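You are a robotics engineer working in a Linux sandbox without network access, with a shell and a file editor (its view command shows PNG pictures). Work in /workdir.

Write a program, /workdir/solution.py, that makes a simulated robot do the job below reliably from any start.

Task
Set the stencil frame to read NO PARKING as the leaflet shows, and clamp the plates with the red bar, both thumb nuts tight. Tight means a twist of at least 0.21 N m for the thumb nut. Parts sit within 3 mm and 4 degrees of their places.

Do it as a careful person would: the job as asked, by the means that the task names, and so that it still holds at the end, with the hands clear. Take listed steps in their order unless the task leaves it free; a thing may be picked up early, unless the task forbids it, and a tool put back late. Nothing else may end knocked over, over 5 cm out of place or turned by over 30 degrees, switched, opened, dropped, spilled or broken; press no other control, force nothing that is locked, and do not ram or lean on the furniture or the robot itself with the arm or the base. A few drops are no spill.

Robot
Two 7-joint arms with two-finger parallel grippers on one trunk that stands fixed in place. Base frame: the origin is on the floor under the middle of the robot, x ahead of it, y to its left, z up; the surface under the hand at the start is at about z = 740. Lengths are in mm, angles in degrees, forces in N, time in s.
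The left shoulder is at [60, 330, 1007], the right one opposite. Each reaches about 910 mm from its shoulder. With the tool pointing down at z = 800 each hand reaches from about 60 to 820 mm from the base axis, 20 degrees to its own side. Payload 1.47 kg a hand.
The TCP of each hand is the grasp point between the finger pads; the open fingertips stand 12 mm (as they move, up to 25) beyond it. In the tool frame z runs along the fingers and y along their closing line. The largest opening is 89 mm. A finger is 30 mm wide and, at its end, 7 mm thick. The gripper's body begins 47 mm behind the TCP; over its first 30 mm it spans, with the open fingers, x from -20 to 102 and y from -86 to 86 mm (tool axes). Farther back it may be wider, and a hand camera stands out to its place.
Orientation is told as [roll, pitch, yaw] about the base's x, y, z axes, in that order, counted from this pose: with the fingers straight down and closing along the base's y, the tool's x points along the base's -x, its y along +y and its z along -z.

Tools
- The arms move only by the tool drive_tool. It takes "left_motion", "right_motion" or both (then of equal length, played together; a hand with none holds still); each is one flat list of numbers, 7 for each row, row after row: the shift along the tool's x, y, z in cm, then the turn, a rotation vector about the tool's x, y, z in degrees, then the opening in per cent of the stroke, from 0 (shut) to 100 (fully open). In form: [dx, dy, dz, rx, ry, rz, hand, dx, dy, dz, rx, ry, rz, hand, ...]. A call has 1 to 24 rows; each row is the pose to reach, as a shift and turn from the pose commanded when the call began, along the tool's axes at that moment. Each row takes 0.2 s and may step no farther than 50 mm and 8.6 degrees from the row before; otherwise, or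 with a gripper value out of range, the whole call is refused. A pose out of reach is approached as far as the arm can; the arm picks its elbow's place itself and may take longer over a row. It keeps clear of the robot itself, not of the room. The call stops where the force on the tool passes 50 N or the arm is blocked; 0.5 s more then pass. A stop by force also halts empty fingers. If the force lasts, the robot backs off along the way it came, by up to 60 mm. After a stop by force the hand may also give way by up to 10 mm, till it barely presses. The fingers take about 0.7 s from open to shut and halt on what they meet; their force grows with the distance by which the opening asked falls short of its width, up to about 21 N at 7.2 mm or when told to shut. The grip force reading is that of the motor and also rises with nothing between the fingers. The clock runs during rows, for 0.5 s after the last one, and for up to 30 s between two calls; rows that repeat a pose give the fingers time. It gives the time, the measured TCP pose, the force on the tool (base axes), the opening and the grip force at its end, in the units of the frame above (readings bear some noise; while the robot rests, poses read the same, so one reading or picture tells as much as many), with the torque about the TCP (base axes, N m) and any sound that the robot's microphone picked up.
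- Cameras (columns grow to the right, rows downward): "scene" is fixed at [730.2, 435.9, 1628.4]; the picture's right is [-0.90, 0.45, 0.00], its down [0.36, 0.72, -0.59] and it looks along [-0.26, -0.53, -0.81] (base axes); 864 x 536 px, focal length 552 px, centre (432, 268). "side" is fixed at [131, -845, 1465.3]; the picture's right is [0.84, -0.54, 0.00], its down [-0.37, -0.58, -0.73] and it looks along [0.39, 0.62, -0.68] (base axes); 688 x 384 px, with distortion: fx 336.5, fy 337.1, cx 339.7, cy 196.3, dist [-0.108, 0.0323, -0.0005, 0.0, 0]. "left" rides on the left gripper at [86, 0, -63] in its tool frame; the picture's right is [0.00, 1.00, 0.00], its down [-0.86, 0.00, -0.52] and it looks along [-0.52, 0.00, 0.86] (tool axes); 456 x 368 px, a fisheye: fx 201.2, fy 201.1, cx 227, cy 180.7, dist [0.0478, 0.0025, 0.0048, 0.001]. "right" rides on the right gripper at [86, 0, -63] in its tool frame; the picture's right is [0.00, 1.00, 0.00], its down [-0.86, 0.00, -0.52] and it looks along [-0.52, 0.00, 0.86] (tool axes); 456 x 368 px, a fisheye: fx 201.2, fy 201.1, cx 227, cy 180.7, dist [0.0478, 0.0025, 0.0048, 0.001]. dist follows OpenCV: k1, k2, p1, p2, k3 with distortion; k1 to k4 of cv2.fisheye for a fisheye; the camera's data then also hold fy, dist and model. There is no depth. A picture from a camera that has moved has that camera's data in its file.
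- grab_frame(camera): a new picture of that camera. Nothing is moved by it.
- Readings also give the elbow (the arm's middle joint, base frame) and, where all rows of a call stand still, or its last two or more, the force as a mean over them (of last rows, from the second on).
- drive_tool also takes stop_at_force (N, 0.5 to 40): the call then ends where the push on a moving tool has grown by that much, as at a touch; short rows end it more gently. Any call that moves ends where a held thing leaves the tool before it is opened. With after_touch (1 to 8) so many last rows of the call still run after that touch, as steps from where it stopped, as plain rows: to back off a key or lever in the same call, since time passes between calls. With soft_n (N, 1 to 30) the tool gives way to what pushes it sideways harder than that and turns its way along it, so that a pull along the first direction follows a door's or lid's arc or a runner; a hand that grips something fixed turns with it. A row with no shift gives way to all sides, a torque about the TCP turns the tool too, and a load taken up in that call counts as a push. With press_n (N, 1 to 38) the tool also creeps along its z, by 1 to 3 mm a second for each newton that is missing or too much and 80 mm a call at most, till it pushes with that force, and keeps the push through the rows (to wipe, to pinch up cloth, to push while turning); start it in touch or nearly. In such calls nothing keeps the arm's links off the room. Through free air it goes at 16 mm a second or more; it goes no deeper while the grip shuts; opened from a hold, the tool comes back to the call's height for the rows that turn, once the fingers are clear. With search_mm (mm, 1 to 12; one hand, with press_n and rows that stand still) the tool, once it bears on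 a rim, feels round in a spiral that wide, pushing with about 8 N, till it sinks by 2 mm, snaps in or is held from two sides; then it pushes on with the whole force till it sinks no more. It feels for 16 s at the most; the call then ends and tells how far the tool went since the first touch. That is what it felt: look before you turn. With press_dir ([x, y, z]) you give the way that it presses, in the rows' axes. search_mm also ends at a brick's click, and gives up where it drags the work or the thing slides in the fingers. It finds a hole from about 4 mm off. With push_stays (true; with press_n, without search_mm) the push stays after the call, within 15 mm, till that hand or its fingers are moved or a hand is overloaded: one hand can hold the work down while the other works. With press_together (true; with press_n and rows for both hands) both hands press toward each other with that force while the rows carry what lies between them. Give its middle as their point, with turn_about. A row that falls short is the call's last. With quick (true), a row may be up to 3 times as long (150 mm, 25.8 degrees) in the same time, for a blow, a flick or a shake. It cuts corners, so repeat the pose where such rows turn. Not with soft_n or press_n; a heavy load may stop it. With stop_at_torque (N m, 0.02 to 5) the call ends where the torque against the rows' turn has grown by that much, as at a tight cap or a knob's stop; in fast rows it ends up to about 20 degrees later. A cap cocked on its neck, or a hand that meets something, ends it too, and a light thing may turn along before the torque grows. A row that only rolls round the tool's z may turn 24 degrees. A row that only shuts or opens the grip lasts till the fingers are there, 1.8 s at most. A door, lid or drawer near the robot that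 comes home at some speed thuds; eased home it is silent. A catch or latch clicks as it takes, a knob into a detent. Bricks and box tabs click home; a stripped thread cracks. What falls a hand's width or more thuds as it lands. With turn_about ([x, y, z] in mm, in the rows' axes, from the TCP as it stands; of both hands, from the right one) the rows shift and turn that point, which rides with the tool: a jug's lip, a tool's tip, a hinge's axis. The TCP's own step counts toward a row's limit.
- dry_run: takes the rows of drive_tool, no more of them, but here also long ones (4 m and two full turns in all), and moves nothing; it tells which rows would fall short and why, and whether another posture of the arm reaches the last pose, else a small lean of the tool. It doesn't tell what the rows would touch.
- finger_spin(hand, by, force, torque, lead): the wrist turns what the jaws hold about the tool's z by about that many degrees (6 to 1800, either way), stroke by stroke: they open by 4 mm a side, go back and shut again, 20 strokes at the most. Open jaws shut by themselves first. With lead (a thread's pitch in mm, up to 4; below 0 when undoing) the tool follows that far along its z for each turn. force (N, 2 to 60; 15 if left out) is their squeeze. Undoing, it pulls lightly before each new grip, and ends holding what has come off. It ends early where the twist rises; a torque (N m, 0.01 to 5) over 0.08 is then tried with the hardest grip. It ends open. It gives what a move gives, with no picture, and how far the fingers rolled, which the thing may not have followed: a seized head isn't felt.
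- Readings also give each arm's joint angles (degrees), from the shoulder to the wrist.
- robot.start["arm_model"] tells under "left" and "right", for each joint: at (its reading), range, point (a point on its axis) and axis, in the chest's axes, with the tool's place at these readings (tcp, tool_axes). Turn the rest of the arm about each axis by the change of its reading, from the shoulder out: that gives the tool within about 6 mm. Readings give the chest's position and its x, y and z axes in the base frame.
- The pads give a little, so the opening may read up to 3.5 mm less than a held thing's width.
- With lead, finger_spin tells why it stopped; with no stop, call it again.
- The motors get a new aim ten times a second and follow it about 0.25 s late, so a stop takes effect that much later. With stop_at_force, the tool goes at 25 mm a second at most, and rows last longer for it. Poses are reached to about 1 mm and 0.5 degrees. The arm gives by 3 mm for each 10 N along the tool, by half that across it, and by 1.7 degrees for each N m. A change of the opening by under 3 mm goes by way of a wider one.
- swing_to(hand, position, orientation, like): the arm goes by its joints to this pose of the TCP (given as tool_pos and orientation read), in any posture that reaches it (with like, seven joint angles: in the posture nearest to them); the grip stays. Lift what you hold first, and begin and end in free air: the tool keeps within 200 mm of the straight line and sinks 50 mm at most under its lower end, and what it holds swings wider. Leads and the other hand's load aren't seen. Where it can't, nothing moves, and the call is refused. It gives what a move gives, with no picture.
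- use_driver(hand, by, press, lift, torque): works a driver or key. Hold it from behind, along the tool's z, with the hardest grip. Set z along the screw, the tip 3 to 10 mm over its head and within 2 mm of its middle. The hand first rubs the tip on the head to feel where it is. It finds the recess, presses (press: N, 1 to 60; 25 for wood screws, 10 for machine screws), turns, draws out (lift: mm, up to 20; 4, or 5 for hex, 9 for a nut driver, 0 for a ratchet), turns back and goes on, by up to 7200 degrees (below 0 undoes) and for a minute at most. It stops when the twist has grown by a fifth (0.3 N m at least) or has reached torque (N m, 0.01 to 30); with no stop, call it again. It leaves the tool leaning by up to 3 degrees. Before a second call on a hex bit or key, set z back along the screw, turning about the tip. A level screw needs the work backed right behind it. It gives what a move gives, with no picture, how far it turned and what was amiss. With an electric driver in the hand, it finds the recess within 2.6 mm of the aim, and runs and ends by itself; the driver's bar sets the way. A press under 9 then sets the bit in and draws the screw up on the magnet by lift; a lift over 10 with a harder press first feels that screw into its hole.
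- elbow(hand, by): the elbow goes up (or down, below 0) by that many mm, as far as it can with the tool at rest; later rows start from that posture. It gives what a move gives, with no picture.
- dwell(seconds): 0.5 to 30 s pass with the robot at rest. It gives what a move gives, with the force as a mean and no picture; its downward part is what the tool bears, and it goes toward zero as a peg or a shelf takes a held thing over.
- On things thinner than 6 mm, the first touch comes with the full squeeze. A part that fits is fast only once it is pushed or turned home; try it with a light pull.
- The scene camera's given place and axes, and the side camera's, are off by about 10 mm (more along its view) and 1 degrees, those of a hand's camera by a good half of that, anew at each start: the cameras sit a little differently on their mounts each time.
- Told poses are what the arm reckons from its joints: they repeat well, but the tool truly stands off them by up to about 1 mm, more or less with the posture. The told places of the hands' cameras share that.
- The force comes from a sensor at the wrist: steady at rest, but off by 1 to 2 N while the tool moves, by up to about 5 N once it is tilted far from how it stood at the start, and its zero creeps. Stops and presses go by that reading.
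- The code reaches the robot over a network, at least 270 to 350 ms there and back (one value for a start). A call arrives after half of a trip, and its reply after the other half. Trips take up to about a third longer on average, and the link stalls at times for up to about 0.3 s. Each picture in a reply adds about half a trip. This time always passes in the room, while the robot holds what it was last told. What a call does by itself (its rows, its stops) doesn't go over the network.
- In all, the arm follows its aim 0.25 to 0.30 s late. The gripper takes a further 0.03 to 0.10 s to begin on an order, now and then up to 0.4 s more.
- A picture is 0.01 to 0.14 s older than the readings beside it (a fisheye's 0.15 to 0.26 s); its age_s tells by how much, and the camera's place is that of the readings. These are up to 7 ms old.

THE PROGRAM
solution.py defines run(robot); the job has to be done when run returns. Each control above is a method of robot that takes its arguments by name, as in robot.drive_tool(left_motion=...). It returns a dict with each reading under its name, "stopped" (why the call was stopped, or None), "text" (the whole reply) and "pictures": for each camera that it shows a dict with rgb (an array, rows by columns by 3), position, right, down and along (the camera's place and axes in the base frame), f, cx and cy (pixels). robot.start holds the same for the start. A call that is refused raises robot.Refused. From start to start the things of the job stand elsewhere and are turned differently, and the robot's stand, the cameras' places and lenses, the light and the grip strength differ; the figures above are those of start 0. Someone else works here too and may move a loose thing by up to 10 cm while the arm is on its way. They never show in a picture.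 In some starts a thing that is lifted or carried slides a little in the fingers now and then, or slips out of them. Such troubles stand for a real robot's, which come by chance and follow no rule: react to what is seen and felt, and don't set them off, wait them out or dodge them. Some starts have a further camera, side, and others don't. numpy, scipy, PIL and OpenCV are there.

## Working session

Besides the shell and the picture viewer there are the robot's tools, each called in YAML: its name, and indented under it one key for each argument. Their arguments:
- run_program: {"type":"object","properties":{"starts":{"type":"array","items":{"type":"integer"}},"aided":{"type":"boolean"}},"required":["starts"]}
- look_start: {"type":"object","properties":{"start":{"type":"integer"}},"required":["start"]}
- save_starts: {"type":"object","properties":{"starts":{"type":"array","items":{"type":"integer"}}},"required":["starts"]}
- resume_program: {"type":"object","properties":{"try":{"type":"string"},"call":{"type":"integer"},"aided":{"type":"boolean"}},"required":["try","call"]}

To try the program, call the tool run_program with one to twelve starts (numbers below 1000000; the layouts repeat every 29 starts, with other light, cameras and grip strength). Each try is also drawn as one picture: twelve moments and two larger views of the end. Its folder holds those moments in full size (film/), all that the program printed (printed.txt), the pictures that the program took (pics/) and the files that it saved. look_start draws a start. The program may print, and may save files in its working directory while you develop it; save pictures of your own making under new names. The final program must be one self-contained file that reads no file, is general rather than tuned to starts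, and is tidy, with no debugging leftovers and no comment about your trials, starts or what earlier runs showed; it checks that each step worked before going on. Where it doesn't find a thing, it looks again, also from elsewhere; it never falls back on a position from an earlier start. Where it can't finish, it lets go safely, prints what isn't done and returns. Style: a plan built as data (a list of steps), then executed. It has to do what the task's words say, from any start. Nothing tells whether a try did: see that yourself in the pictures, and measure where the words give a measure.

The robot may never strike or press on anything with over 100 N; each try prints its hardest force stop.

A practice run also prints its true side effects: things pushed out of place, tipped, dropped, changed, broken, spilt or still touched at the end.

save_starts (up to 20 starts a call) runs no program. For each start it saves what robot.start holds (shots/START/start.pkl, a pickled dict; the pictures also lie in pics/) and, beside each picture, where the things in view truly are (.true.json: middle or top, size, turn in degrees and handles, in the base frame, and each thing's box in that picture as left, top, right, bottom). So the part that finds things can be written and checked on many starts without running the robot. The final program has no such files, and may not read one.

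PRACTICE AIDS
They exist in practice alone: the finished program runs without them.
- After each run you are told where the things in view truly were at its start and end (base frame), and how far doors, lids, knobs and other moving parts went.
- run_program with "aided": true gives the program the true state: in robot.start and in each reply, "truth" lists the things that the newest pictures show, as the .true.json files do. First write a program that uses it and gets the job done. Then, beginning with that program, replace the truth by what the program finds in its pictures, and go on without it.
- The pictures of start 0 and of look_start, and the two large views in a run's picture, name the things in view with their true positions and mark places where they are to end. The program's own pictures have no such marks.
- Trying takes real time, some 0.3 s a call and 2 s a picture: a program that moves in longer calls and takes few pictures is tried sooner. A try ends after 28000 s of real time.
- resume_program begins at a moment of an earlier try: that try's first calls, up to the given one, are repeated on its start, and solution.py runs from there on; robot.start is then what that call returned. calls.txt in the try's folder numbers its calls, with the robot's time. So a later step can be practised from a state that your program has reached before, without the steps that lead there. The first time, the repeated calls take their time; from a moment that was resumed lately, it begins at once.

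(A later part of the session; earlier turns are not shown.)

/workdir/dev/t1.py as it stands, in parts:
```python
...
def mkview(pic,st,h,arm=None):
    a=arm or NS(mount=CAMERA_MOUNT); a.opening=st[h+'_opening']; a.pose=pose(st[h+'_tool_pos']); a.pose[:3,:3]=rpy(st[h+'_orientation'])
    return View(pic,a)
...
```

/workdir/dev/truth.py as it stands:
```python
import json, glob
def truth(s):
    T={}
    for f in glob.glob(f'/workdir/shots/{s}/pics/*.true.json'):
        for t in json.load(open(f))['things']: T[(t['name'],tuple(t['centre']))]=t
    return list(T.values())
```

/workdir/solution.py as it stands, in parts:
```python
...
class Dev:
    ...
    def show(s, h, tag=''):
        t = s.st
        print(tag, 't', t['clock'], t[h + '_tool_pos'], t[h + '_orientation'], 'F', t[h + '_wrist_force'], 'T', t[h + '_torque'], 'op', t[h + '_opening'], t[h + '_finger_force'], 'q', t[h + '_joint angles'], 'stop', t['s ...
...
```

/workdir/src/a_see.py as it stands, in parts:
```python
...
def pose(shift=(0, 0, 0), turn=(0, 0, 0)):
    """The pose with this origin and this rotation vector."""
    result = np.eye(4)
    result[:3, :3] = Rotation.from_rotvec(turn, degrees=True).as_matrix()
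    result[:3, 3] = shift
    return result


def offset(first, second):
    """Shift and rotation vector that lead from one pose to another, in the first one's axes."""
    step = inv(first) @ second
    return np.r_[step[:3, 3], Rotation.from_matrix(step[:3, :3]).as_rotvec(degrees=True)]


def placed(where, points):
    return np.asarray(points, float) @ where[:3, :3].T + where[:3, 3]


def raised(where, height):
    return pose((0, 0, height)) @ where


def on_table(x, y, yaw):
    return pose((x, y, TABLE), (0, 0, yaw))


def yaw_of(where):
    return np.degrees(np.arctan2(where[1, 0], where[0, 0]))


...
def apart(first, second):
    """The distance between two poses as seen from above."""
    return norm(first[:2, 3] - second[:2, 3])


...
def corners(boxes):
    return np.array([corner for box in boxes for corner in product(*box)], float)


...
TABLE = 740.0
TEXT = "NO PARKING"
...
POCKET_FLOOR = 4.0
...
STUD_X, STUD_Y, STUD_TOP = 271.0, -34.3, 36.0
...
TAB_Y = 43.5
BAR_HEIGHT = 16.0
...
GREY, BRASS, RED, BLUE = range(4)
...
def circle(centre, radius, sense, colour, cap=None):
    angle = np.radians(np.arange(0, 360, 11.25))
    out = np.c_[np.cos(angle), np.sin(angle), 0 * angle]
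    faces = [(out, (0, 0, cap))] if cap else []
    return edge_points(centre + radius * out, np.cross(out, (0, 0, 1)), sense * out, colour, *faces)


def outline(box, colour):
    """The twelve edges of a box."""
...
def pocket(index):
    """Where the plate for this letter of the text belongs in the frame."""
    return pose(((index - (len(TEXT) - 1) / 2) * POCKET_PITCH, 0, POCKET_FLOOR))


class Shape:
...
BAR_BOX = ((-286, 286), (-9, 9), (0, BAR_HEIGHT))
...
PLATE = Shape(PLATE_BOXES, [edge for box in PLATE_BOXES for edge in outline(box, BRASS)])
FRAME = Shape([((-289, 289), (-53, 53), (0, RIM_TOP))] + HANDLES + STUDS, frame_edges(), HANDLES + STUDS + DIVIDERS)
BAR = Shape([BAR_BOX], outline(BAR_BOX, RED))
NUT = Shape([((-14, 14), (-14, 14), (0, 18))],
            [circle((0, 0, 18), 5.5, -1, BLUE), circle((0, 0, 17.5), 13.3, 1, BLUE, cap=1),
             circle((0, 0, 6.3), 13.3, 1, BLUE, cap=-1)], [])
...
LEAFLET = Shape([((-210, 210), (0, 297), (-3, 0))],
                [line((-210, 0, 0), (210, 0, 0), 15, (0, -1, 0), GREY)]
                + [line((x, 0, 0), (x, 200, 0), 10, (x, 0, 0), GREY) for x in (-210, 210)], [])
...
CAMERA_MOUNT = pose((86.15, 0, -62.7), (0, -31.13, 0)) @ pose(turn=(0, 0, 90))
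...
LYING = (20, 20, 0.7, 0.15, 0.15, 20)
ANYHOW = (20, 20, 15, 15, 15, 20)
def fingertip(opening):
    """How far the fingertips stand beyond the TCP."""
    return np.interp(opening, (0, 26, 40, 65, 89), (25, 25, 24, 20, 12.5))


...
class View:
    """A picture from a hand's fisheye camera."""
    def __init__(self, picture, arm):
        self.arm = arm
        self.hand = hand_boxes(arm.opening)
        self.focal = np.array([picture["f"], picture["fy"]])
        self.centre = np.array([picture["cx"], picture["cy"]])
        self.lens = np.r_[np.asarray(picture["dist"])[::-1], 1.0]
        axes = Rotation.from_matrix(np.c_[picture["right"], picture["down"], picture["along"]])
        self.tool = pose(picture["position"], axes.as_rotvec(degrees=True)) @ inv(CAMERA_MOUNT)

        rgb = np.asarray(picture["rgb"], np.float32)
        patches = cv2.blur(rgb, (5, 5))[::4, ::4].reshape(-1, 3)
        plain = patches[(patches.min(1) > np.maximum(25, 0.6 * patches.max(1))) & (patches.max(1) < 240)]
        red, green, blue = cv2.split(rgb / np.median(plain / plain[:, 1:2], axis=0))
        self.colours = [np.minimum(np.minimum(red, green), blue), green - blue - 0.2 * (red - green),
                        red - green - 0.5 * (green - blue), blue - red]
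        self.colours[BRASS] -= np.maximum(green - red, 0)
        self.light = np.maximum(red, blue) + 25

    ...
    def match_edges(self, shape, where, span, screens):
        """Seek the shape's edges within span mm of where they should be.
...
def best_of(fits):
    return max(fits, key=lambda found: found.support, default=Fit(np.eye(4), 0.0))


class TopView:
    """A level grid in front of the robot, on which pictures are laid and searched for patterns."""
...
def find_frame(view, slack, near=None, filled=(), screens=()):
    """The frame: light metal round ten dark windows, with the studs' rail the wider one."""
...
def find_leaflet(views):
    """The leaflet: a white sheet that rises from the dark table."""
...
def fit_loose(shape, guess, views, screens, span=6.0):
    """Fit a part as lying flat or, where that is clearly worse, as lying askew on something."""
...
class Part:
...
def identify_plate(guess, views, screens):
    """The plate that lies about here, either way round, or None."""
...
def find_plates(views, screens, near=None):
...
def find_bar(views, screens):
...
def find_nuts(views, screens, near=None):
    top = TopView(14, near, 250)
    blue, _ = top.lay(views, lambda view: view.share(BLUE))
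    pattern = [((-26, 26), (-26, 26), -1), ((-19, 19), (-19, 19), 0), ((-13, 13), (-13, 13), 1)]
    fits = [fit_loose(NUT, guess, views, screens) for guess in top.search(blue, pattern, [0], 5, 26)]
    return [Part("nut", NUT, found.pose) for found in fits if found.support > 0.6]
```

```bash
cd /workdir && cat > dev/t4.py <<'E'
from t1 import *
L=[e for e in pickle.load(open('runs/005_start0/log.pkl','rb')) if not e['tag'].startswith('op')]
x=np.load('v/x.npy'); r=x[-6*len(L):].reshape(-1,6)[:,:3]
o=[]
for e in L:
    v=mkview(e['pic'],e['st'],e['cam']); o.append((v.arm.pose@CAMERA_MOUNT)[:3,3]-e['pic']['position'])
o=np.array(o); np.set_printoptions(precision=3)
print(r.std(0),o.std(0),[np.polyfit(o[:,i],r[:,i],1)[0] for i in range(3)],(r-o).std(0),(r-o/2).std(0))
print(L[0]['pic']['position'],L[0]['pic']['right'])
E
python3 dev/t4.py; sed -n 51,63p runs/005_start0/printed.txt | cut -c1-100
```

```text
[0.164 0.262 0.186] [0.233 0.344 0.285] [np.float64(0.2796381680358402), np.float64(0.47293455976417315), np.float64(0.19845192249968133)] [0.225 0.274 0.289] [0.159 0.205 0.197]
[ 508.4 -247.   855.1] [ 0.865  0.501 -0.002]
0.7 0 [520.5, -440.3, 790.6] [-0.1, 0.0, -90.1]
0.3 0 [520.5, -440.3, 790.6] [-0.1, 0.0, -90.1]
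0 0 [520.5, -440.3, 790.6] [-0.1, 0.0, -90.1]
0 0.3 [520.5, -440.3, 790.6] [-0.1, 0.0, -90.1]
0 0.6 [519.6, -439.8, 790.7] [-0.1, 0.0, -90.1]
0 1.0 [519.9, -438.9, 790.7] [-0.1, 0.0, -90.1]
0 0.7 [519.8, -439.1, 790.6] [-0.1, 0.0, -90.1]
0 0.3 [519.5, -440.1, 790.6] [-0.1, 0.0, -90.1]
0 0 [519.5, -440.0, 790.7] [-0.1, 0.0, -90.1]
0 -1 [520.0, -441.3, 790.6] [-0.1, 0.0, -90.1]
0 0 [520.5, -440.0, 790.6] [-0.1, 0.0, -90.1]
touch 100 t 180.2 [520.5, -439.8, 752.6] [-0.1, 0.0, -90.1] F [-0.1, 0.1, 0.4] T [-0.01, 0.0, 0.02] 
 t 181.5 [520.6, -439.8, 752.6] [-0.1, 0.0, -90.1] F [-0.1, 0.1, 0.4] T [-0.02, -0.01, 0.01] op 88.8
```

```bash
cd /workdir && python3 - <<'E'
s=open('src/a_see.py').read()
s=s.replace('''        self.tool = pose(picture["position"], axes.as_rotvec(degrees=True)) @ inv(CAMERA_MOUNT)
''','''        self.tool = between(arm.pose, pose(picture["position"], axes.as_rotvec(degrees=True)) @ inv(CAMERA_MOUNT), 0.5)
''')
s=s.replace('''def placed(where''','''def between(first, second, share):
    step = share * offset(first, second)
    return first @ pose(step[:3], step[3:])


def placed(where''',1)
s=s.replace('''BAR = Shape([BAR_BOX], outline(BAR_BOX, RED))''','''BAR = Shape([BAR_BOX], outline(BAR_BOX, RED) + [circle((x, 0, BAR_HEIGHT), 4, -1, RED) for x in (-STUD_X, STUD_X)], [])''')
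open('src/a_see.py','w').write(s)
E
cat > src/b_move.py <<'E'


def calibrate(arm, sightings):
    """Set the arm's camera mount so that all (view, frame pose) pairs show one frame on the table."""
    marks = corners([((0, 250), (-45, 45), (POCKET_FLOOR,))])
    marks[:, 0] *= np.sign(arm.side * sightings[0][1][1, 0])
    seen = [(view.tool, placed(inv(view.camera) @ frame, marks)) for view, frame in sightings]

    def misses(values):
        mount, frame = CAMERA_MOUNT @ pose(values[:3], values[3:6]), on_table(*values[6:])
        gaps = [placed(tool @ mount, points) - placed(frame, marks) for tool, points in seen]
        return np.r_[np.ravel(gaps), values[:6] / (20, 20, 20, 2, 2, 2)]

    first = sightings[0][1]
    solved = least_squares(misses, np.r_[np.zeros(6), first[:2, 3], yaw_of(first)], loss="soft_l1")
    require(np.percentile(np.abs(solved.fun), 90) < 1.5, "the pictures of the frame disagree")
    arm.mount = CAMERA_MOUNT @ pose(solved.x[:3], solved.x[3:6])
    return on_table(*solved.x[6:])


# ------------------------------------------------------------------------------------------ moving

DOWN = pose(turn=(0, 180, 0))
FULL_OPENING = 88.9
WRIST_BEHIND, WRIST_ASIDE = 246.7, 76.0
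STRETCH_RANGE = (135.0, 638.0)
WINDING_RANGE = (25.0, 335.0)
ROWS_PER_CALL = 24
TOUCH = 4.0


class Trouble(Exception):
    """A step did not go as it should."""


def require(condition, complaint):
    if not condition:
        raise Trouble(complaint)


def hand_balls(opening):
    """The hand as balls (x, y, z, radius) in the tool's axes."""
    tip, half = fingertip(opening), opening / 2
    balls = [(84, 0, -68, 24), (50, 0, -90, 30), (0, 0, -140, 65), (0, 0, -WRIST_BEHIND, 70)]
    for side in (-1, 1):
        balls += [(x, side * (half + 3.5), tip - 3.5, 3.5) for x in (-11, -4, 4, 11)]
        balls += [(0, side * (half + 6), tip - 32, 16), (0, side * (half + 22), -38, 26), (0, side * 35, -88, 42)]
    return np.array(balls)


def clearance(where, balls, obstacles):
    """The least gap between balls that ride with a pose and the boxes of (pose, boxes) pairs."""
    gap = np.inf
    for origin, boxes in obstacles:
        centres = placed(inv(origin) @ where, balls[:, :3])[:, None]
        low, high = np.moveaxis(np.array(boxes, float), 2, 0)
        gap = min(gap, np.min(norm(centres - np.clip(centres, low, high), axis=2) - balls[:, 3:]))
    return gap


def paced(curve, step=42.0, turn=7.6):
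    """One pose for each row along curve(0) to curve(1), starting and ending gently."""
    shares = np.linspace(0, 1, 121)
    poses = [curve(share) for share in shares]
    steps = np.array([offset(a, b) for a, b in zip(poses, poses[1:])])
    effort = np.r_[0, np.cumsum(np.maximum(norm(steps[:, :3], axis=1) / step, norm(steps[:, 3:], axis=1) / turn))]
    speeds = np.r_[0.5, np.ones(int(effort[-1])), 0.5]
    return [curve(share) for share in np.interp(np.cumsum(speeds) / speeds.sum() * effort[-1], effort, shares)]


class Arm:
    """What is known of one arm, and what it can reach.

    A stance is a tool pose as: azimuth about the shoulder, distance from it, height, winding of the
    wrist, and lean as a rotation vector. Moves between stances keep the joints within their ranges."""

    def __init__(self, name, side, start):
        self.name, self.side = name, side
        self.shoulder = np.array(start["chest position"]) + np.array([60, side * 330, 0]) @ start["chest axes"]
        self.mount = CAMERA_MOUNT
        self.read(start)
        self.grip = self.opening

    def read(self, reply):
        turn = Rotation.from_euler("xyz", reply[f"{self.name}_orientation"], degrees=True)
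        self.pose = pose(reply[f"{self.name}_tool_pos"], turn.as_rotvec(degrees=True)) @ DOWN
        self.opening = reply[f"{self.name}_opening"]
        self.joints = reply[f"{self.name}_joint angles"]
        self.force = np.array(reply[f"{self.name}_wrist_force"])
        self.torque = np.array(reply[f"{self.name}_torque"])

    def stance(self, where):
        x, y, _ = where[:3, 3] - self.shoulder
        azimuth = np.degrees(np.arctan2(y, x))
        yaw = np.degrees(np.arctan2(-where[0, 1], where[1, 1]))
        lean = offset(pose(turn=(0, 0, yaw)), where @ DOWN)[3:]
        return np.r_[azimuth, np.hypot(x, y), where[2, 3], self.side * (yaw - azimuth) % 360, lean]

    def pose_at(self, azimuth, distance, height, winding, *lean):
        x, y = self.shoulder[:2] + distance * pose(turn=(0, 0, azimuth))[:2, 0]
        return pose((x, y, height), (0, 0, azimuth + self.side * winding)) @ pose(turn=lean or (0, 0, 0)) @ DOWN

    def upright(self, place, winding):
        return self.pose_at(*self.stance(pose(place) @ DOWN)[:3], winding)

    def stretch(self, where):
        """How far the wrist stands from the shoulder with the tool at this pose."""
        x, y, z = placed(inv(where), self.shoulder)
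        return np.hypot(z + WRIST_BEHIND, np.hypot(x, y) - WRIST_ASIDE)

    def reaches(self, where):
        return (STRETCH_RANGE[0] < self.stretch(where) < STRETCH_RANGE[1]
                and WINDING_RANGE[0] < self.stance(where)[3] < WINDING_RANGE[1])


class Hands:
    """The robot's two arms, and the calls that move them."""

    def __init__(self, robot):
        self.robot = robot
        self.arms = [Arm("left", 1, robot.start), Arm("right", -1, robot.start)]

    def call(self, control, **arguments):
        try:
            reply = getattr(self.robot, control)(**arguments)
        except self.robot.Refused as refusal:
            raise Trouble(f"{control} was refused: {refusal}") from refusal
        for arm in self.arms:
            arm.read(reply)
        return reply

    def look(self, arm):
        return View(self.robot.grab_frame(camera=arm.name)["pictures"][arm.name], arm)

    def drive(self, paths, **options):
        """Lead each arm through its list of poses, all in step; gives why they stopped, if they did."""
        for first in range(0, max(map(len, paths.values())), ROWS_PER_CALL):
            motions = {}
            for arm, path in paths.items():
                rows = [[*offset(arm.pose, where) / (10, 10, 10, 1, 1, 1), min(100, 100 * arm.grip / FULL_OPENING)]
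                        for where in path[first:first + ROWS_PER_CALL]]
                motions[f"{arm.name}_motion"] = np.ravel(rows).tolist()
            stopped = self.call("drive_tool", **motions, **options)["stopped"]
            if stopped:
                return stopped
        return None

    def follow(self, paths):
        """Drive through free air, and check that the arms arrive."""
        stopped = self.drive(paths)
        require(not stopped, f"the move was stopped: {stopped}")
        for arm, path in paths.items():
            require(norm(offset(arm.pose, path[-1])) < 6, f"the {arm.name} arm fell short")

    def move(self, targets, step=25.0):
        """Go straight to nearby poses."""
        starts = {arm: arm.pose for arm in targets}
        ways = np.array([offset(starts[arm], target) for arm, target in targets.items()])
        count = 1 + int(max(norm(ways[:, :3], axis=1).max() / step, norm(ways[:, 3:], axis=1).max() / 6))
        shares = np.minimum(np.arange(1, count + 2) / count, 1)
        self.follow({arm: [between(starts[arm], target, share) for share in shares] for arm, target in targets.items()})

    def lift(self, arms, height):
        self.move({arm: raised(arm.pose, height) for arm in arms}, step=15.0)

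    def lower(self, targets, force=TOUCH):
        """Sink plumb onto the targets, slowly; gives whether something was touched on the way."""
        drop = max(arm.pose[2, 3] - target[2, 3] for arm, target in targets.items())
        heights = np.linspace(drop, 0, int(np.clip(drop / 2.5 + 2, 2, ROWS_PER_CALL)))
        stopped = self.drive({arm: [raised(target, height) for height in heights] for arm, target in targets.items()},
                             stop_at_force=force)
        return bool(stopped)

    def set_grip(self, arms, opening):
        for arm in arms:
            arm.grip = opening
        self.drive({arm: [arm.pose] * 2 for arm in arms})

    def swing(self, arm, target):
        """Go by the joints, ending with the elbow up."""
        azimuth, _, _, winding = arm.stance(target)[:4]
        turn = Rotation.from_matrix((target @ DOWN)[:3, :3]).as_euler("xyz", degrees=True)
        reply = self.call("swing_to", hand=arm.name, position=target[:3, 3].tolist(), orientation=turn.tolist(),
                          like=[float(-arm.side * azimuth), 0, 0, 130, 0, 50, float(winding - 180)])
        require(not reply["stopped"], f"the swing was stopped: {reply['stopped']}")

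    def travel(self, arm, target, obstacles, load=()):
        """Go to a far pose, drawing the hand in on the way as far as the obstacles need."""
        balls = np.vstack([hand_balls(arm.grip), *([*point, 0] for point in load)])
        if abs(arm.joints[2]) > 40:
            azimuth, _, height, winding, *lean = arm.stance(arm.pose)
            clear = arm.pose_at(azimuth, 380, max(height, TABLE + 170), np.clip(winding, *WINDING_RANGE), *lean)
            self.drive({arm: self.route(arm, clear, balls, obstacles)})
            self.swing(arm, clear)
        self.follow({arm: self.route(arm, target, balls, obstacles)})

    @staticmethod
    def route(arm, target, balls, obstacles):
        start, end = arm.stance(arm.pose), arm.stance(target)
        start[3] += 360 * np.round((arm.joints[6] + 180 - start[3]) / 360)
        margin = min(25, *(clearance(where, balls, obstacles) - 3 for where in (arm.pose, target)))
        for rise, limit in product((0, 100, 250), (900, 600, 520, 440, 360, 290)):
            knots = np.array([start, start, end, end])
            knots[1:3, 1] = np.minimum(knots[1:3, 1], limit)
            knots[1:3, 2] += rise
            path = paced(lambda share: arm.pose_at(*(np.interp(3 * share, range(4), column) for column in knots.T)))
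            if all(clearance(where, balls, obstacles) > margin and arm.stretch(where) < STRETCH_RANGE[1] + 4
                   for where in path):
                return path
        raise Trouble(f"there is no free way for the {arm.name} hand")
E
cat > src/c_job.py <<'E'


# ----------------------------------------------------------------------------------------- the job

HOVER = 45.0
TRIES = 6

# Places to look from: ahead of the frame, to the arm's own side of it, height, winding of the wrist.
NEAR_LOOKOUTS = [(0, 240, 260, 35), (0, 260, 170, 90), (-10, 240, 140, 180), (10, 200, 220, 270)]
FAR_LOOKOUTS = [(130, 420, 200, 35), (30, 60, 200, 35), (0, 430, 200, 270), (-60, 300, 200, 180)]


@dataclass
class Grasp:
    hold: np.ndarray  # the tool's pose in the part's axes
    opening: float
    lean: float
    direct: bool = True  # whether the part can be fitted in this grasp, not only fetched


def grasp_at(point, yaw, lean, opening, direct=True):
    """A grasp with the lowest corners of the fingertips level with this point of the part."""
    tips = pose(np.add(point, (0, 0, 13 * abs(np.sin(np.radians(lean))))), (0, 0, yaw))
    return Grasp(tips @ pose(turn=(0, lean, 0)) @ DOWN @ pose((0, 0, -fingertip(0))), opening, abs(lean), direct)


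LEANS = range(-25, 26, 5)
GRASPS = {
    PLATE: [grasp_at((0, TAB_Y, 8), yaw, lean, 22) for yaw in (0, 180) for lean in LEANS]
    + [grasp_at((0, TAB_Y, 4), yaw, lean, 52, direct=False) for yaw in (90, 270) for lean in LEANS],
    NUT: [grasp_at((0, 0, 5), yaw, lean, 42, direct=not lean) for yaw in range(0, 360, 15) for lean in (0, -20, 20)],
}


class Job:
    def __init__(self, robot):
        self.hands = Hands(robot)
        self.arms = self.hands.arms
        self.frame = None
        self.leaflet = None
        self.loose = []
        self.fitted = {}

    # ---- what stands where

    def screens(self, *but):
        """The (pose, boxes) pairs of all that may hide a part or stand in a finger's way."""
        parts = [part for part in [*self.loose, *self.fitted.values()] if part not in but]
        return [(part.pose, part.shape.boxes) for part in parts]

    def tall_things(self, arm):
        things = [(other.pose, [((-60, 105), (-75, 75), (-330, 25))]) for other in self.arms if other is not arm]
        if self.leaflet is not None:
            things.append((self.leaflet, [((-215, 215), (0, 300), (-175, 0))]))
        return things

    def lookout(self, arm, ahead, aside, height, winding):
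        x, y, _ = self.frame[:3, 3]
        return arm.upright((max(x, 410) + ahead, y + arm.side * aside, TABLE + height), winding)

    def park(self, arm):
        place = arm.upright((390, self.frame[1, 3] / 2 + arm.side * 500, TABLE + 170), 120)
        if apart(arm.pose, place) > 10:
            self.hands.travel(arm, place, self.tall_things(arm))

    def go(self, arm, target, load=()):
        """Bring one hand to a pose, with the other one out of its way."""
        for other in self.arms:
            if other is not arm:
                self.park(other)
        self.hands.travel(arm, target, self.tall_things(arm), load)

    def notice(self, views, near=None):
        """Enter the loose parts that these views show."""
        screens = [(self.leaflet, LEAFLET.boxes)]
        found = find_plates(views, screens, near) + find_nuts(views, screens, near)
        if "bar" not in self.fitted and not any(part.name == "bar" for part in self.loose):
            found += find_bar(views, screens)
        for part in found:
            def same(other):
                return other.shape is part.shape and apart(other.pose, part.pose) < 20
            if not any(map(same, self.fitted.values())):
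                self.loose = [other for other in self.loose if not same(other)] + [part]

    def seek(self, name):
        """The loose parts of this name; looks round if none is known."""
        lookouts = [(arm, place) for places in (FAR_LOOKOUTS, NEAR_LOOKOUTS) for arm in self.arms for place in places]
        views = []
        while not any(part.name == name for part in self.loose):
            require(lookouts, "the part is nowhere to be seen")
            arm, place = lookouts.pop(0)
            arm.grip = FULL_OPENING
            self.go(arm, self.lookout(arm, *place))
            views.append(self.hands.look(arm))
            self.notice(views)
        return [part for part in self.loose if part.name == name]

    def look_round(self, arm, near):
        """Look from higher up at a place where a part has gone missing."""
        azimuth, distance = arm.stance(near @ DOWN)[:2]
        winding = np.clip(arm.stance(arm.pose)[3], 35, 325)
        places = [arm.pose_at(azimuth, reach, TABLE + 170, winding) for reach in np.arange(np.clip(distance, 300, 640), 280, -20)]
        arm.grip = FULL_OPENING
        free = [place for place in places if clearance(place, hand_balls(arm.grip), self.tall_things(arm)) > 20]
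        self.go(arm, free[0] if free else places[-1])
        self.notice([self.hands.look(arm)], near)

    def frame_in(self, view, screens):
        """The frame's pose as this view shows it."""
        found = fit(FRAME, self.frame, [view], (3, 3, 0.7, 0.15, 0.15, 0.5), 4, screens)
        if found.support < 0.5:
            filled = [index for index in range(len(TEXT)) if index in self.fitted]
            found = find_frame(view, LYING, self.frame, filled, screens)
            require(found.support > 0.5, "the frame is not where it was")
            for part in self.fitted.values():
                part.pose = found.pose @ inv(self.frame) @ part.pose
            self.frame = found.pose
        return found.pose

    # ---- picking and carrying

    def awkwardness(self, arm, grasp, where, obstacles):
        """How badly the hand stands when it holds a part at this pose; infinite if it cannot."""
        tool, balls = where @ grasp.hold, hand_balls(grasp.opening)
        if not (arm.reaches(tool) and arm.reaches(raised(tool, HOVER))):
            return np.inf
        room = clearance(tool, balls, self.tall_things(arm)[1:])
        if room < 8:
            return np.inf
        stretch, winding = arm.stretch(tool), arm.stance(tool)[3]
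        excesses = [0.3 * (stretch - 600), 0.2 * (190 - stretch), 0.2 * (abs(winding - 180) - 120), 0.5 * (30 - room),
                    8 * (5 - clearance(tool, balls, obstacles)), 0.03 * arm.side * (self.frame[1, 3] - tool[1, 3])]
        return 0.4 * grasp.lean + sum(max(0.0, excess) for excess in excesses)

    def best_way(self, part, start, goal, direct=True):
        """The easiest way to bring a part from one pose to another: cost, arm, grasp and last pose."""
        obstacles = self.screens(part) + [(self.frame, FRAME.boxes)]
        ways = [(np.inf, None, None, goal)]
        for arm, grasp in product(self.arms, GRASPS[part.shape]):
            cost = self.awkwardness(arm, grasp, start, obstacles) if grasp.direct or not direct else np.inf
            if cost < np.inf:
                end = goal
                if part.shape is NUT:
                    end = pose(goal[:3, 3], (0, 0, yaw_of(arm.upright(goal[:3, 3], 180)) - yaw_of(grasp.hold)))
                cost += self.awkwardness(arm, grasp, end, [] if direct else obstacles)
                windings = [arm.stance(tool)[3] for tool in (arm.pose, start @ grasp.hold, end @ grasp.hold)]
                ways.append((cost + 0.01 * np.abs(np.diff(windings)).sum(), arm, grasp, end))
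        return min(ways, key=lambda way: way[0])

    def best_stopover(self, part, goal):
        """The easiest way to a free spot on the table from which the part can be taken on to its goal."""
        obstacles = self.screens(part) + [(self.frame, FRAME.boxes)] + self.tall_things(self.arms[0])[1:]
        footprint = np.array([(0, 0, 0, norm(corners(part.shape.boxes)[:, :2], axis=1).max())])
        spots = [self.frame[:2, 3] + step for step in product(range(-120, 241, 30), range(-450, 451, 30))]
        spots = [spot for spot in spots if clearance(on_table(*spot, 0), footprint, obstacles) > 20]
        ways = [(np.inf, None, None, goal)]
        for spot in sorted(spots, key=lambda spot: abs(norm(spot - part.pose[:2, 3]) - 200))[:12]:
            cost, arm, grasp, stop = self.best_way(part, part.pose, on_table(*spot, yaw_of(part.pose)), direct=False)
            ways.append((cost + self.best_way(part, stop, goal)[0], arm, grasp, stop))
        return min(ways, key=lambda way: way[0])

    def confirm(self, part, views):
        """Measure a loose part from close by; gives whether it is the same and about where it was."""
        screens, former = [(self.leaflet, LEAFLET.boxes)], (part.name, part.pose)
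        if part.shape is PLATE:
            found = identify_plate(part.pose, views, screens)
        else:
            fitted = fit_loose(part.shape, part.pose, views, screens)
            found = Part(part.name, part.shape, fitted.pose) if fitted.support > 0.55 else None
        if found is None:
            self.loose.remove(part)
            self.look_round(views[0].arm, part.pose)
            return False
        part.name, part.pose = found.name, found.pose
        return part.name == former[0] and norm(offset(former[1], part.pose)) < 12

    def pick(self, arm, part, grasp):
        """Take a loose part and lift it; gives its pose in the tool's axes."""
        arm.grip = grasp.opening
        self.go(arm, raised(part.pose @ grasp.hold, HOVER))
        require(self.confirm(part, [self.hands.look(arm)]), "the part does not lie where it was seen")
        self.hands.move({arm: raised(part.pose @ grasp.hold, 20)})
        require(not self.hands.lower({arm: part.pose @ grasp.hold}), "the fingers met something beside the part")
        self.hands.set_grip([arm], 0)
        held = inv(arm.pose) @ part.pose
        held[1, 3] = inv(grasp.hold)[1, 3]
        self.hands.lift([arm], HOVER)
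        return held

    def carry(self, arm, part, held, goal):
        """Bring the held part over a pose; gives a view from there and how the part now sits."""
        try:
            self.go(arm, raised(goal, HOVER) @ inv(held), placed(held, corners(part.shape.boxes)))
        finally:
            part.pose = on_table(*(arm.pose @ held)[:2, 3], yaw_of(arm.pose @ held))
        view = self.hands.look(arm)
        found = fit(part.shape, view.tool @ held, [view], (5, 5, 5, 5, 8, 2) if part.shape is PLATE else (3, 3, 0.5, 1, 1, 1))
        require(found.support > 0.5, "the part is no longer in the fingers")
        return view, inv(view.tool) @ found.pose

    def let_go(self, arms, opening):
        self.hands.set_grip(arms, opening)
        self.hands.lift(arms, HOVER)

    def fetch(self, name, goal):
        """Pick a part up in a grasp that suits its goal, moving it closer first if there is none."""
        ways = [(self.best_way(part, part.pose, goal), part) for part in self.seek(name)]
        (cost, arm, grasp, end), part = min(ways, key=lambda entry: entry[0][0])
        if cost > 30:
            detour, helper, first_grasp, stop = self.best_stopover(part, goal)
            if detour + 15 < cost:
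                _, held = self.carry(helper, part, self.pick(helper, part, first_grasp), stop)
                self.hands.move({helper: raised(stop, 10) @ inv(held)})
                self.hands.lower({helper: raised(stop, -3) @ inv(held)})
                self.let_go([helper], first_grasp.opening)
                cost, arm, grasp, end = self.best_way(part, part.pose, goal)
        require(arm, "no hand can take the part where it lies")
        return arm, part, self.pick(arm, part, grasp), end

    def recover(self):
        """Set down whatever the hands hold, and raise them."""
        shut = [arm for arm in self.arms if arm.grip == 0]
        if shut:
            self.hands.lower({arm: raised(arm.pose, TABLE + fingertip(0) + 3 - arm.pose[2, 3]) for arm in shut})
            self.hands.set_grip(shut, max(arm.opening for arm in shut) + 14)
        for arm in self.arms:
            if arm.pose[2, 3] < TABLE + 85:
                self.hands.lift([arm], TABLE + 90 - arm.pose[2, 3])

    # ---- the steps

    def locate_frame(self):
        for x, y, winding in ((430, 300, 35), (430, 200, 90), (380, 420, 60)):
            fits = []
            for arm in self.arms:
                self.hands.swing(arm, arm.upright((x, arm.side * y, TABLE + 260), winding))
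            for arm in self.arms:
                fits.append(find_frame(self.hands.look(arm), (20, 20, 10, 1.5, 1.5, 5)))
            if min(found.support for found in fits) > 0.5 and norm(offset(fits[0].pose, fits[1].pose)) < 45:
                middle = between(fits[0].pose, fits[1].pose, 0.5)
                self.frame = on_table(*middle[:2, 3], yaw_of(middle))
                return
        raise Trouble("the frame is nowhere to be seen")

    def survey(self):
        views, frames = [], []
        for arm in self.arms:
            sightings = []
            for lookout in NEAR_LOOKOUTS:
                self.hands.swing(arm, self.lookout(arm, *lookout))
                views.append(self.hands.look(arm))
                found = find_frame(views[-1], (20, 20, 10, 1.5, 1.5, 5), self.frame)
                found = fit(FRAME, found.pose, views[-1:], ANYHOW, 2)
                if found.support > 0.55 and apart(found.pose, self.frame) < 35:
                    sightings.append((views[-1], found.pose))
            require(len(sightings) >= 3, "the frame shows too seldom")
            frames.append(calibrate(arm, sightings))
            self.frame = between(frames[0], frames[-1], 0.5)
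            self.park(arm)
        leaflet = find_leaflet(views)
        require(leaflet.support > 0.4, "the leaflet is nowhere to be seen")
        self.leaflet = leaflet.pose
        self.notice(views)

    def set_plate(self, index):
        arm, plate, held, goal = self.fetch(TEXT[index], self.frame @ pocket(index))
        view, held = self.carry(arm, plate, held, goal)
        goal = self.frame_in(view, self.screens(plate) + [(view.tool @ held, PLATE.boxes)]) @ pocket(index)
        self.hands.move({arm: raised(goal, 28) @ inv(held)})
        self.hands.move({arm: raised(goal, 11) @ inv(held)})
        self.hands.lower({arm: raised(goal, -3) @ inv(held)})
        self.let_go([arm], 14)

        view = self.hands.look(arm)
        plate.pose = best_of(fit(PLATE, goal, [view], slack, 4) for slack in (LYING, ANYHOW)).pose
        miss = offset(self.frame_in(view, self.screens()) @ pocket(index), plate.pose)
        require(np.all(np.abs(miss) < (2, 2, 1.5, 1.5, 2, 2.5)), "the plate does not lie in its pocket")
        self.loose.remove(plate)
        self.fitted[index] = plate


PLAN = [
    ("find the frame", Job.locate_frame),
    ("find the parts", Job.survey),
    *((f"set plate {index + 1}, '{letter}'", Job.set_plate, index) for index, letter in enumerate(TEXT)),
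]


def carry_out(job, title, action, *arguments):
    """Try a step till it works; gives whether it did."""
    for _ in range(TRIES):
        try:
            action(job, *arguments)
            return True
        except Trouble as trouble:
            print(f"{title}: {trouble}")
        try:
            job.recover()
        except Trouble as trouble:
            print(f"letting go: {trouble}")
    return False


def run(robot):
    job = Job(robot)
    for number, step in enumerate(PLAN):
        if not carry_out(job, *step):
            print("Not done:", "; ".join(title for title, *_ in PLAN[number:]))
            return
    print(f"The frame reads {TEXT} and is clamped.")
E
cat > dev/wrap.py <<'E'


# ==== development wrapper
import pickle, time, os, sys, traceback
np.set_printoptions(precision=2, suppress=True, linewidth=200)
RESUME = @RESUME@
LOG = dict(views=[], calls=0, clock=0.0)
SH = dict(PLATE=PLATE, BAR=BAR, NUT=NUT, FRAME=FRAME, LEAFLET=LEAFLET)
def shname(s): return [k for k, v in SH.items() if v is s][0] if any(v is s for v in SH.values()) else '?'
def p6(w): return np.r_[w[:3, 3], Rotation.from_matrix(w[:3, :3]).as_euler('xyz', degrees=True)]
class Spy:
    def __init__(s, r): s.r = r; s.start = r.start; s.Refused = r.Refused
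    def __getattr__(s, name):
        def f(**kw):
            LOG['calls'] += 1
            rep = getattr(s.r, name)(**kw)
            LOG['clock'] = rep.get('clock', LOG['clock'])
            who = [fr.name for fr in traceback.extract_stack()[-6:-1] if fr.name not in ('call', 'drive', 'carry_out', 'run', 'g', 'look')]
            if name != 'grab_frame':
                hs = [h for h in ('left', 'right') if h + '_motion' in kw or kw.get('hand') == h]
                print(f"  c{LOG['calls']} t{LOG['clock']} {name[:5]} {'>'.join(who[-3:])}", *[f"{h[0]} {rep[h+'_tool_pos']} {rep[h+'_orientation']} F{rep[h+'_wrist_force']} T{rep[h+'_torque']} o{rep[h+'_opening']}/{rep[h+'_finger_force']} q{np.round(rep[h+'_joint angles']).astype(int)}" for h in hs], ('STOP ' + str(rep['stopped'])) if rep['stopped'] else '')
                extra = [l for l in rep['text'].split('\n') if not l.startswith(('left_', 'right_', 'clock', 'chest'))]
                if extra: print('   TEXT', ' | '.join(extra))
            return rep
        return f
_look = Hands.look
def look(self, arm):
    rep = self.robot.grab_frame(camera=arm.name); pic = rep['pictures'][arm.name]
    LOG['views'].append(dict(pic=pic, name=arm.name, pose=arm.pose, opening=arm.opening, mount=arm.mount, truth=rep.get('truth'), call=LOG['calls'], who=sys._getframe(1).f_code.co_name, fits=[]))
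    print(f"  c{LOG['calls']} view {len(LOG['views'])-1} {arm.name} {LOG['views'][-1]['who']}")
    return View(pic, arm)
Hands.look = look
_fit = fit
def fit(shape, guess, views, slack, span=6.0, screens=()):
    r = _fit(shape, guess, views, slack, span, screens)
    names = [fr.name for fr in traceback.extract_stack()]
    if not any(n.startswith('find_') for n in names):
        print(f"   fit {shname(shape)} {r.support:.2f} d{offset(guess, r.pose)} at{p6(r.pose)}")
        if LOG['views']: LOG['views'][-1]['fits'].append((shname(shape), guess, r.pose, r.support, slack, span, list(screens)))
    return r
def state(job):
    P = lambda p: (p.name, shname(p.shape), p.pose)
    return dict(frame=job.frame, leaflet=job.leaflet, loose=[P(p) for p in job.loose], fitted={k: P(p) for k, p in job.fitted.items()}, mounts=[a.mount for a in job.arms], grips=[a.grip for a in job.arms], calls=LOG['calls'])
def run(robot):
    job = Job(Spy(robot)); first = 0; states = {}; t0 = time.time()
    if RESUME:
        first = RESUME[1]; s = pickle.load(open(f'/workdir/runs/{RESUME[0]}/states.pkl', 'rb'))[first]
        P = lambda t: Part(t[0], SH[t[1]], t[2])
        job.frame, job.leaflet, job.loose, job.fitted = s['frame'], s['leaflet'], [P(t) for t in s['loose']], {k: P(t) for k, t in s['fitted'].items()}
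        for a, m, g in zip(job.arms, s['mounts'], s['grips']): a.mount, a.grip = m, g
        LOG['calls'] = s['calls']
    try:
        if 'explore' in globals(): return explore(job)
        for number, step in list(enumerate(PLAN))[first:]:
            states[number] = state(job)
            print(f"STEP {number} {step[0]} after call {LOG['calls']} t={LOG['clock']} real={time.time()-t0:.0f}")
            if not carry_out(job, *step):
                print('GAVE UP'); break
            if number == 1:
                print(' mounts', *[offset(CAMERA_MOUNT, a.mount) for a in job.arms]); print(' frame', p6(job.frame), 'leaflet', p6(job.leaflet))
                print(' parts', [(p.name, *np.round(p6(p.pose)[[0, 1, 5]]).astype(int).tolist()) for p in job.loose])
        else:
            states[len(PLAN)] = state(job); print(f"ALL DONE calls {LOG['calls']} t={LOG['clock']} real={time.time()-t0:.0f}")
    finally:
        pickle.dump(states, open('states.pkl', 'wb'))
        for v in LOG['views']: v['pic'] = dict(v['pic'], rgb=cv2.imencode('.png', np.asarray(v['pic']['rgb']))[1])
        pickle.dump(LOG['views'], open('views.pkl', 'wb'))
E
cat > dev/mk.sh <<'E'
#!/bin/bash
# mk.sh final | mk.sh [resume-tuple [explore-file]]
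cd /workdir
cat src/a_see.py src/b_move.py src/c_job.py > dev/prog.py
if [ "$1" = final ]; then cp dev/prog.py solution.py; else (cat dev/prog.py; sed "s/@RESUME@/${1:-None}/" dev/wrap.py; [ -n "$2" ] && cat $2) > solution.py; fi
python3 -c "import solution" 
E
chmod +x dev/mk.sh; dev/mk.sh; df -h /workdir | tail -1
```

```text
/dev/vda        252G  1.7G   80G   3% /
```

run_program:
  starts: [0]
  aided: true

```text
start 0: the program ran to its end; ended at 213 s after 106 calls; force stops 0; side effects: none; picture: runs/007_start0/film.png
truly, at the start (base frame, mm): stencil frame middle [388.0, -145.0, 758.0], turned -92.0 degrees; letter n plate middle [511.0, 211.0, 750.0], turned 176.0 degrees; letter o plate middle [514.0, -256.0, 750.0], turned -91.0 degrees; blank plate middle [732.0, 123.0, 750.0], turned 80.0 degrees; letter p plate middle [354.0, 286.0, 750.0], turned -20.0 degrees; letter a plate middle [571.0, -357.0, 750.0], turned -94.0 degrees; letter r plate middle [589.0, 58.0, 750.0], turned 21.0 degrees; letter k plate middle [563.0, -85.0, 750.0], turned -85.0 degrees; letter i plate middle [392.0, -566.0, 750.0], turned -48.0 degrees; letter n plate middle [651.0, -470.0, 750.0], turned -1.0 degrees; letter g plate middle [521.0, -169.0, 750.0], turned 78.0 degrees; clamp bar middle [287.0, -134.0, 748.0], turned -92.0 degrees; thumb nut middle [234.0, 31.0, 749.0], turned 154.0 degrees; thumb nut middle [499.0, -520.0, 749.0], turned -150.0 degrees; leaflet middle [781.0, -164.0, 873.0], turned -80.0 degrees
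truly, at the end (base frame, mm): stencil frame middle [388.0, -145.0, 758.0], turned -92.0 degrees; letter n plate middle [511.0, 211.0, 750.0], turned 176.0 degrees; letter o plate middle [514.0, -256.0, 750.0], turned -91.0 degrees; blank plate middle [732.0, 123.0, 750.0], turned 80.0 degrees; letter p plate middle [354.0, 286.0, 750.0], turned -20.0 degrees; letter a plate middle [571.0, -357.0, 750.0], turned -94.0 degrees; letter r plate middle [589.0, 58.0, 750.0], turned 21.0 degrees; letter k plate middle [563.0, -85.0, 750.0], turned -85.0 degrees; letter i plate middle [392.0, -566.0, 750.0], turned -48.0 degrees; letter n plate middle [651.0, -470.0, 750.0], turned -1.0 degrees; letter g plate middle [521.0, -169.0, 750.0], turned 78.0 degrees; clamp bar middle [287.0, -134.0, 748.0], turned -92.0 degrees; thumb nut middle [234.0, 31.0, 749.0], turned 154.0 degrees; thumb nut middle [499.0, -520.0, 749.0], turned -150.0 degrees; leaflet middle [781.0, -164.0, 873.0], turned -80.0 degrees
8 -142] 
  c91 view 42 left survey
   fit FRAME 0.86 d[ 0.    0.   -0.02  0.1  -0.   -0.  ] at[ 385.43 -145.2   738.75    0.88    0.2   -92.79]
  c92 t184.4 swing survey>swing l [409.5, 115.3, 909.8] [0.1, 0.1, 58.4] F[-0.2, -0.2, -0.4] T[0.03, -0.04, -0.01] o88.8/0.2 q[ 32  -7  -1 135   0  52 -90] 
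  c93 view 43 left survey
   fit FRAME 1.00 d[ 0.    0.   -0.03  0.03  0.01  0.  ] at[ 384.69 -145.02  739.81    0.19    0.1   -92.9 ]
  c94 t188.1 swing survey>swing l [399.8, 94.7, 879.9] [0.1, -0.1, 145.3] F[0.2, -0.3, -0.2] T[0.05, 0.02, -0.02] o88.8/0.1 q[ 29  -4   6 136   1  47   0] 
  c95 view 44 left survey
   fit FRAME 1.00 d[-0.   -0.    0.01  0.02  0.   -0.  ] at[ 384.26 -145.14  740.14    0.51    0.14  -92.99]
  c96 t191.8 swing survey>swing l [420.4, 54.5, 960.1] [0.1, -0.1, -127.3] F[-0.1, -0.5, -0.1] T[0.08, 0.0, -0.01] o88.8/0.1 q[ 27  -3  10 121   1  61  90] 
  c97 view 45 left survey
   fit FRAME 0.89 d[ 0.01 -0.01  0.03 -0.25 -0.04  0.01] at[ 384.62 -144.75  738.49   -1.48    0.23  -92.98]
  c98 t196.3 drive park>travel>follow l [390.1, 428.5, 910.6] [0.0, 0.1, 136.4] F[-0.1, -0.6, -0.4] T[0.09, -0.02, -0.01] o88.8/0.1 q[ 10 -23 -26 147 -12  54 -51] 
   TEXT left joints allow a turn about the tool's z of: [160.0, -240.0]
  c99 t201.9 swing survey>swing r [410.2, -385.2, 1000.0] [0.0, 0.0, -44.1] F[-0.5, 0.3, 0.0] T[-0.03, -0.1, 0.0] o88.8/0.1 q[   1  -24   -8  134   -4   69 -142] 
  c100 view 46 right survey
   fit FRAME 0.91 d[ 0.   -0.    0.01  0.01  0.    0.  ] at[ 390.64 -145.96  745.92    0.08    0.18  -92.29]
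  c101 t204.8 swing survey>swing r [409.7, -405.8, 909.8] [0.1, -0.2, -102.3] F[-0.3, 0.0, 0.2] T[-0.01, -0.05, 0.02] o88.8/0.1 q[ -9 -18  -3 145  -1  53 -89] 
  c102 view 47 right survey
   fit FRAME 1.00 d[ 0.    0.01  0.02  0.    0.01 -0.  ] at[ 388.08 -147.31  744.78   -0.06    0.02  -92.27]
  c103 t208.5 swing survey>swing r [400.1, -386.0, 880.1] [0.2, -0.1, 170.7] F[0.1, -0.2, -0.1] T[0.04, 0.02, 0.01] o88.8/0.0 q[-10 -17   0 150   0  47   0] 
  c104 view 48 right survey
   fit FRAME 0.77 d[ 0.09 -0.48 -0.93 -0.68  0.07 -0.03] at[ 383.34 -123.51  738.39   -3.63    0.11  -92.39]
  c105 t212.2 swing survey>swing r [419.7, -345.4, 959.6] [0.0, -0.1, 87.6] F[-0.2, -0.1, -0.2] T[0.0, -0.03, 0.0] o88.8/0.0 q[ -4 -21   2 139   1  62  89] 
  c106 view 49 right survey
   fit FRAME 0.84 d[-0.01 -0.03  0.08 -0.58  0.01  0.01] at[ 388.78 -142.18  743.73   -2.49   -0.12  -92.21]
find the parts: the pictures of the frame disagree
GAVE UP
```

```bash
cd /workdir && python3 - <<'E'
s=open('dev/wrap.py').read()
s=s.replace("RESUME = @RESUME@\n","""RESUME = @RESUME@
import builtins
def print(*a):
    with open('log.txt', 'a') as f: builtins.print(*a, file=f)
    if not str(a[0]).startswith((' ', 'STEP')): builtins.print(*[str(x)[:150] for x in a])
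""")
open('dev/wrap.py','w').write(s)
E
cat > dev/lv.py <<'E'
import sys,pickle,glob; sys.path.insert(0,'/workdir/dev')
from prog import *
from types import SimpleNamespace as NS
np.set_printoptions(precision=2,suppress=True,linewidth=200)
SH = dict(PLATE=PLATE, BAR=BAR, NUT=NUT, FRAME=FRAME, LEAFLET=LEAFLET)
def p6(w): return np.r_[w[:3, 3], Rotation.from_matrix(w[:3, :3]).as_euler('xyz', degrees=True)]
def rundir(r): return sorted(glob.glob(f'/workdir/runs/{r}*'))[-1]
def load(r): return pickle.load(open(rundir(r)+'/views.pkl','rb'))
def states(r): return pickle.load(open(rundir(r)+'/states.pkl','rb'))
def mk(e,mount=None):
    pic=dict(e['pic'],rgb=cv2.imdecode(e['pic']['rgb'],1))
    v=View(pic,NS(pose=e['pose'],opening=e['opening'],mount=e['mount'] if mount is None else mount,side=1 if e['name']=='left' else -1,name=e['name'])); v.rgb=pic['rgb']; return v
def draw(v,fits,z=2,span=1.0):
    im=cv2.resize(v.rgb[...,::-1],None,fx=z,fy=z,interpolation=cv2.INTER_CUBIC)
    for shape,where,screens in fits:
        cap={}
        def tr(frame,ev,arg):
            if ev=='return' and frame.f_code.co_name=='match_edges': cap.update(frame.f_locals)
        sys.setprofile(tr); v.match_edges(shape,where,span,screens); sys.setprofile(None)
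        if 'found' not in cap: continue
        for px,f,m,sc in zip(cap['pixel'],cap['found'],cap['miss'],cap['scale'][:,0]):
            cv2.circle(im,tuple(np.int32(((px+.5)*z-.5)*16)),20,(0,255,0) if f and abs(m)<.4+.6*sc else (255,0,255) if f else (0,0,255),-1,cv2.LINE_AA,4)
    return im
if __name__=='__main__':
    L=load(sys.argv[1]); ims=[]
    for i in sys.argv[2:]:
        e=L[int(i)]; best={}
        for f in e['fits']:
            if f[0] not in best or f[3]>=best[f[0]][3]: best[f[0]]=f
        ims.append(draw(mk(e),[(SH[f[0]],f[2],f[6]) for f in best.values()],2 if len(sys.argv)<5 else 1.5))
    if len(ims)>2:
        ims+=[0*ims[0]]*(len(ims)%2); im=np.vstack([np.hstack(ims[i:i+2]) for i in range(0,len(ims),2)])
    else: im=np.hstack(ims)
    cv2.imwrite('/workdir/v/a.png',im)
E
python3 dev/lv.py 007 48 49
```

```text
(no output)
```

View /workdir/v/a.png

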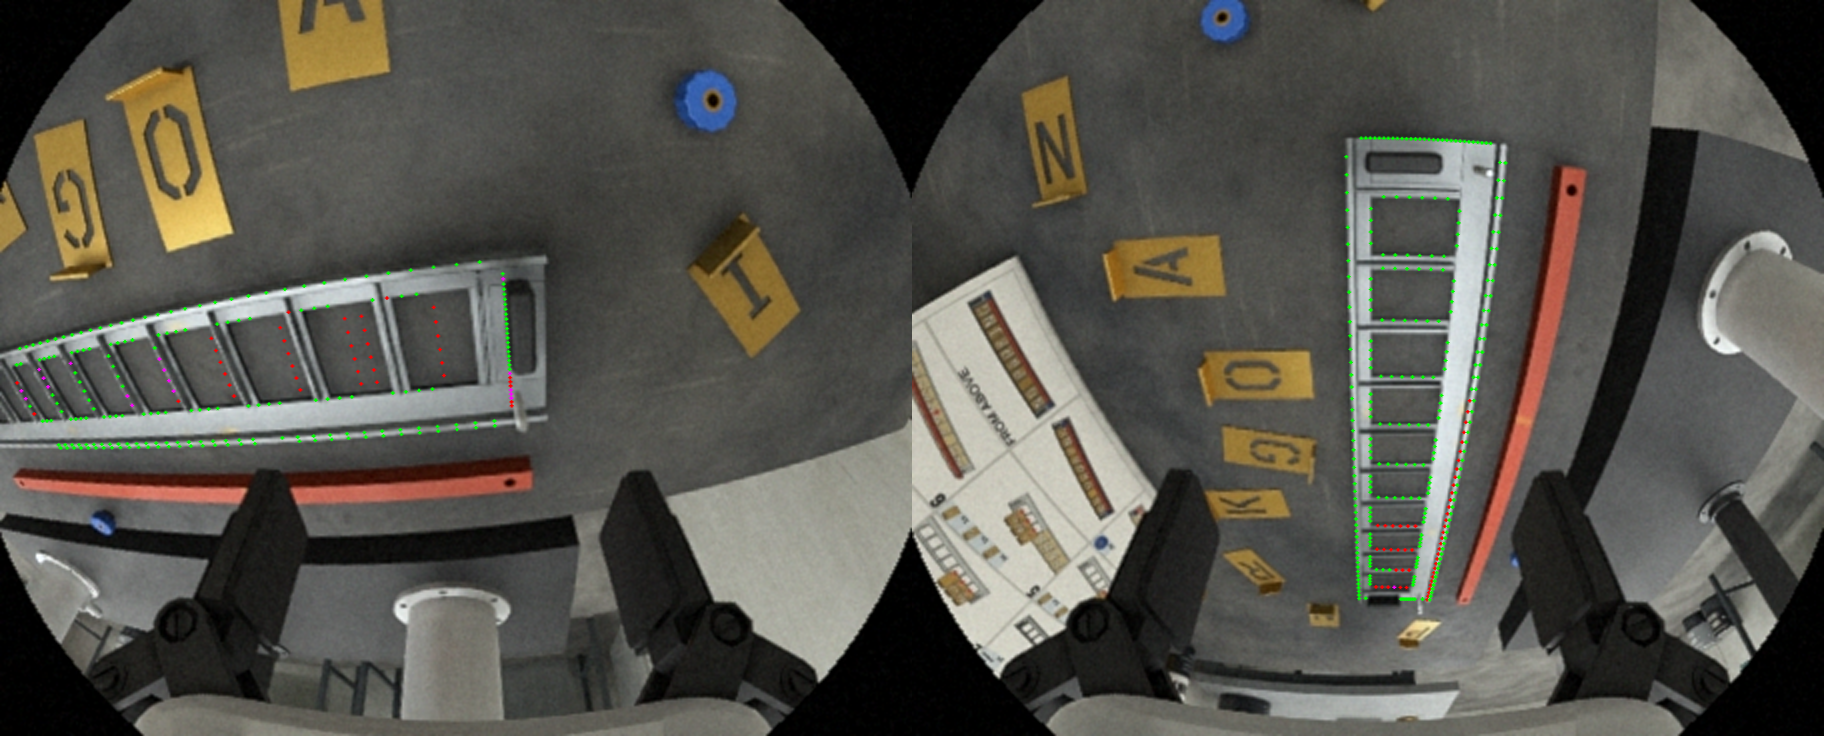

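```bash
cd /workdir && cat > dev/t5.py <<'E'
from lv import *
import prog
L=load('007'); F=on_table(388,-145,-92.3)
of=prog.fit
def f(*a):
    r=of(*a); print(p6(a[1])[[0,1,5]],a[4],p6(r.pose),round(r.support,2)); return r
prog.fit=f
os_=TopView.search
def s(self,image,*a):
    cv2.imwrite('v/a.png',cv2.resize(np.uint8(image*255),None,fx=2,fy=2)); return os_(self,image,*a)
TopView.search=s
find_frame(mk(L[48],CAMERA_MOUNT),(20,20,10,1.5,1.5,5),F)
E
python3 dev/t5.py
```

```text
[ 379.  -226.   -92.3] 4 [ 380.62 -229.36  741.23   -1.77    0.09  -92.38] 0.66
[ 379.  -226.   -92.3] 10 [ 378.46 -229.96  737.39   -3.98    0.15  -92.4 ] 0.62
[ 382.  -124.   -92.3] 4 [ 383.86 -123.44  739.3    -2.95    0.05  -92.36] 0.77
[ 382.  -124.   -92.3] 10 [ 382.31 -123.69  736.54   -4.46    0.06  -92.36] 0.75
[ 376.  -280.   -92.3] 4 [ 378.15 -280.38  740.47   -2.09    0.17  -92.42] 0.57
[ 376.  -280.   -92.3] 10 [ 375.49 -281.45  735.78   -4.98   -0.05  -92.32] 0.55
```

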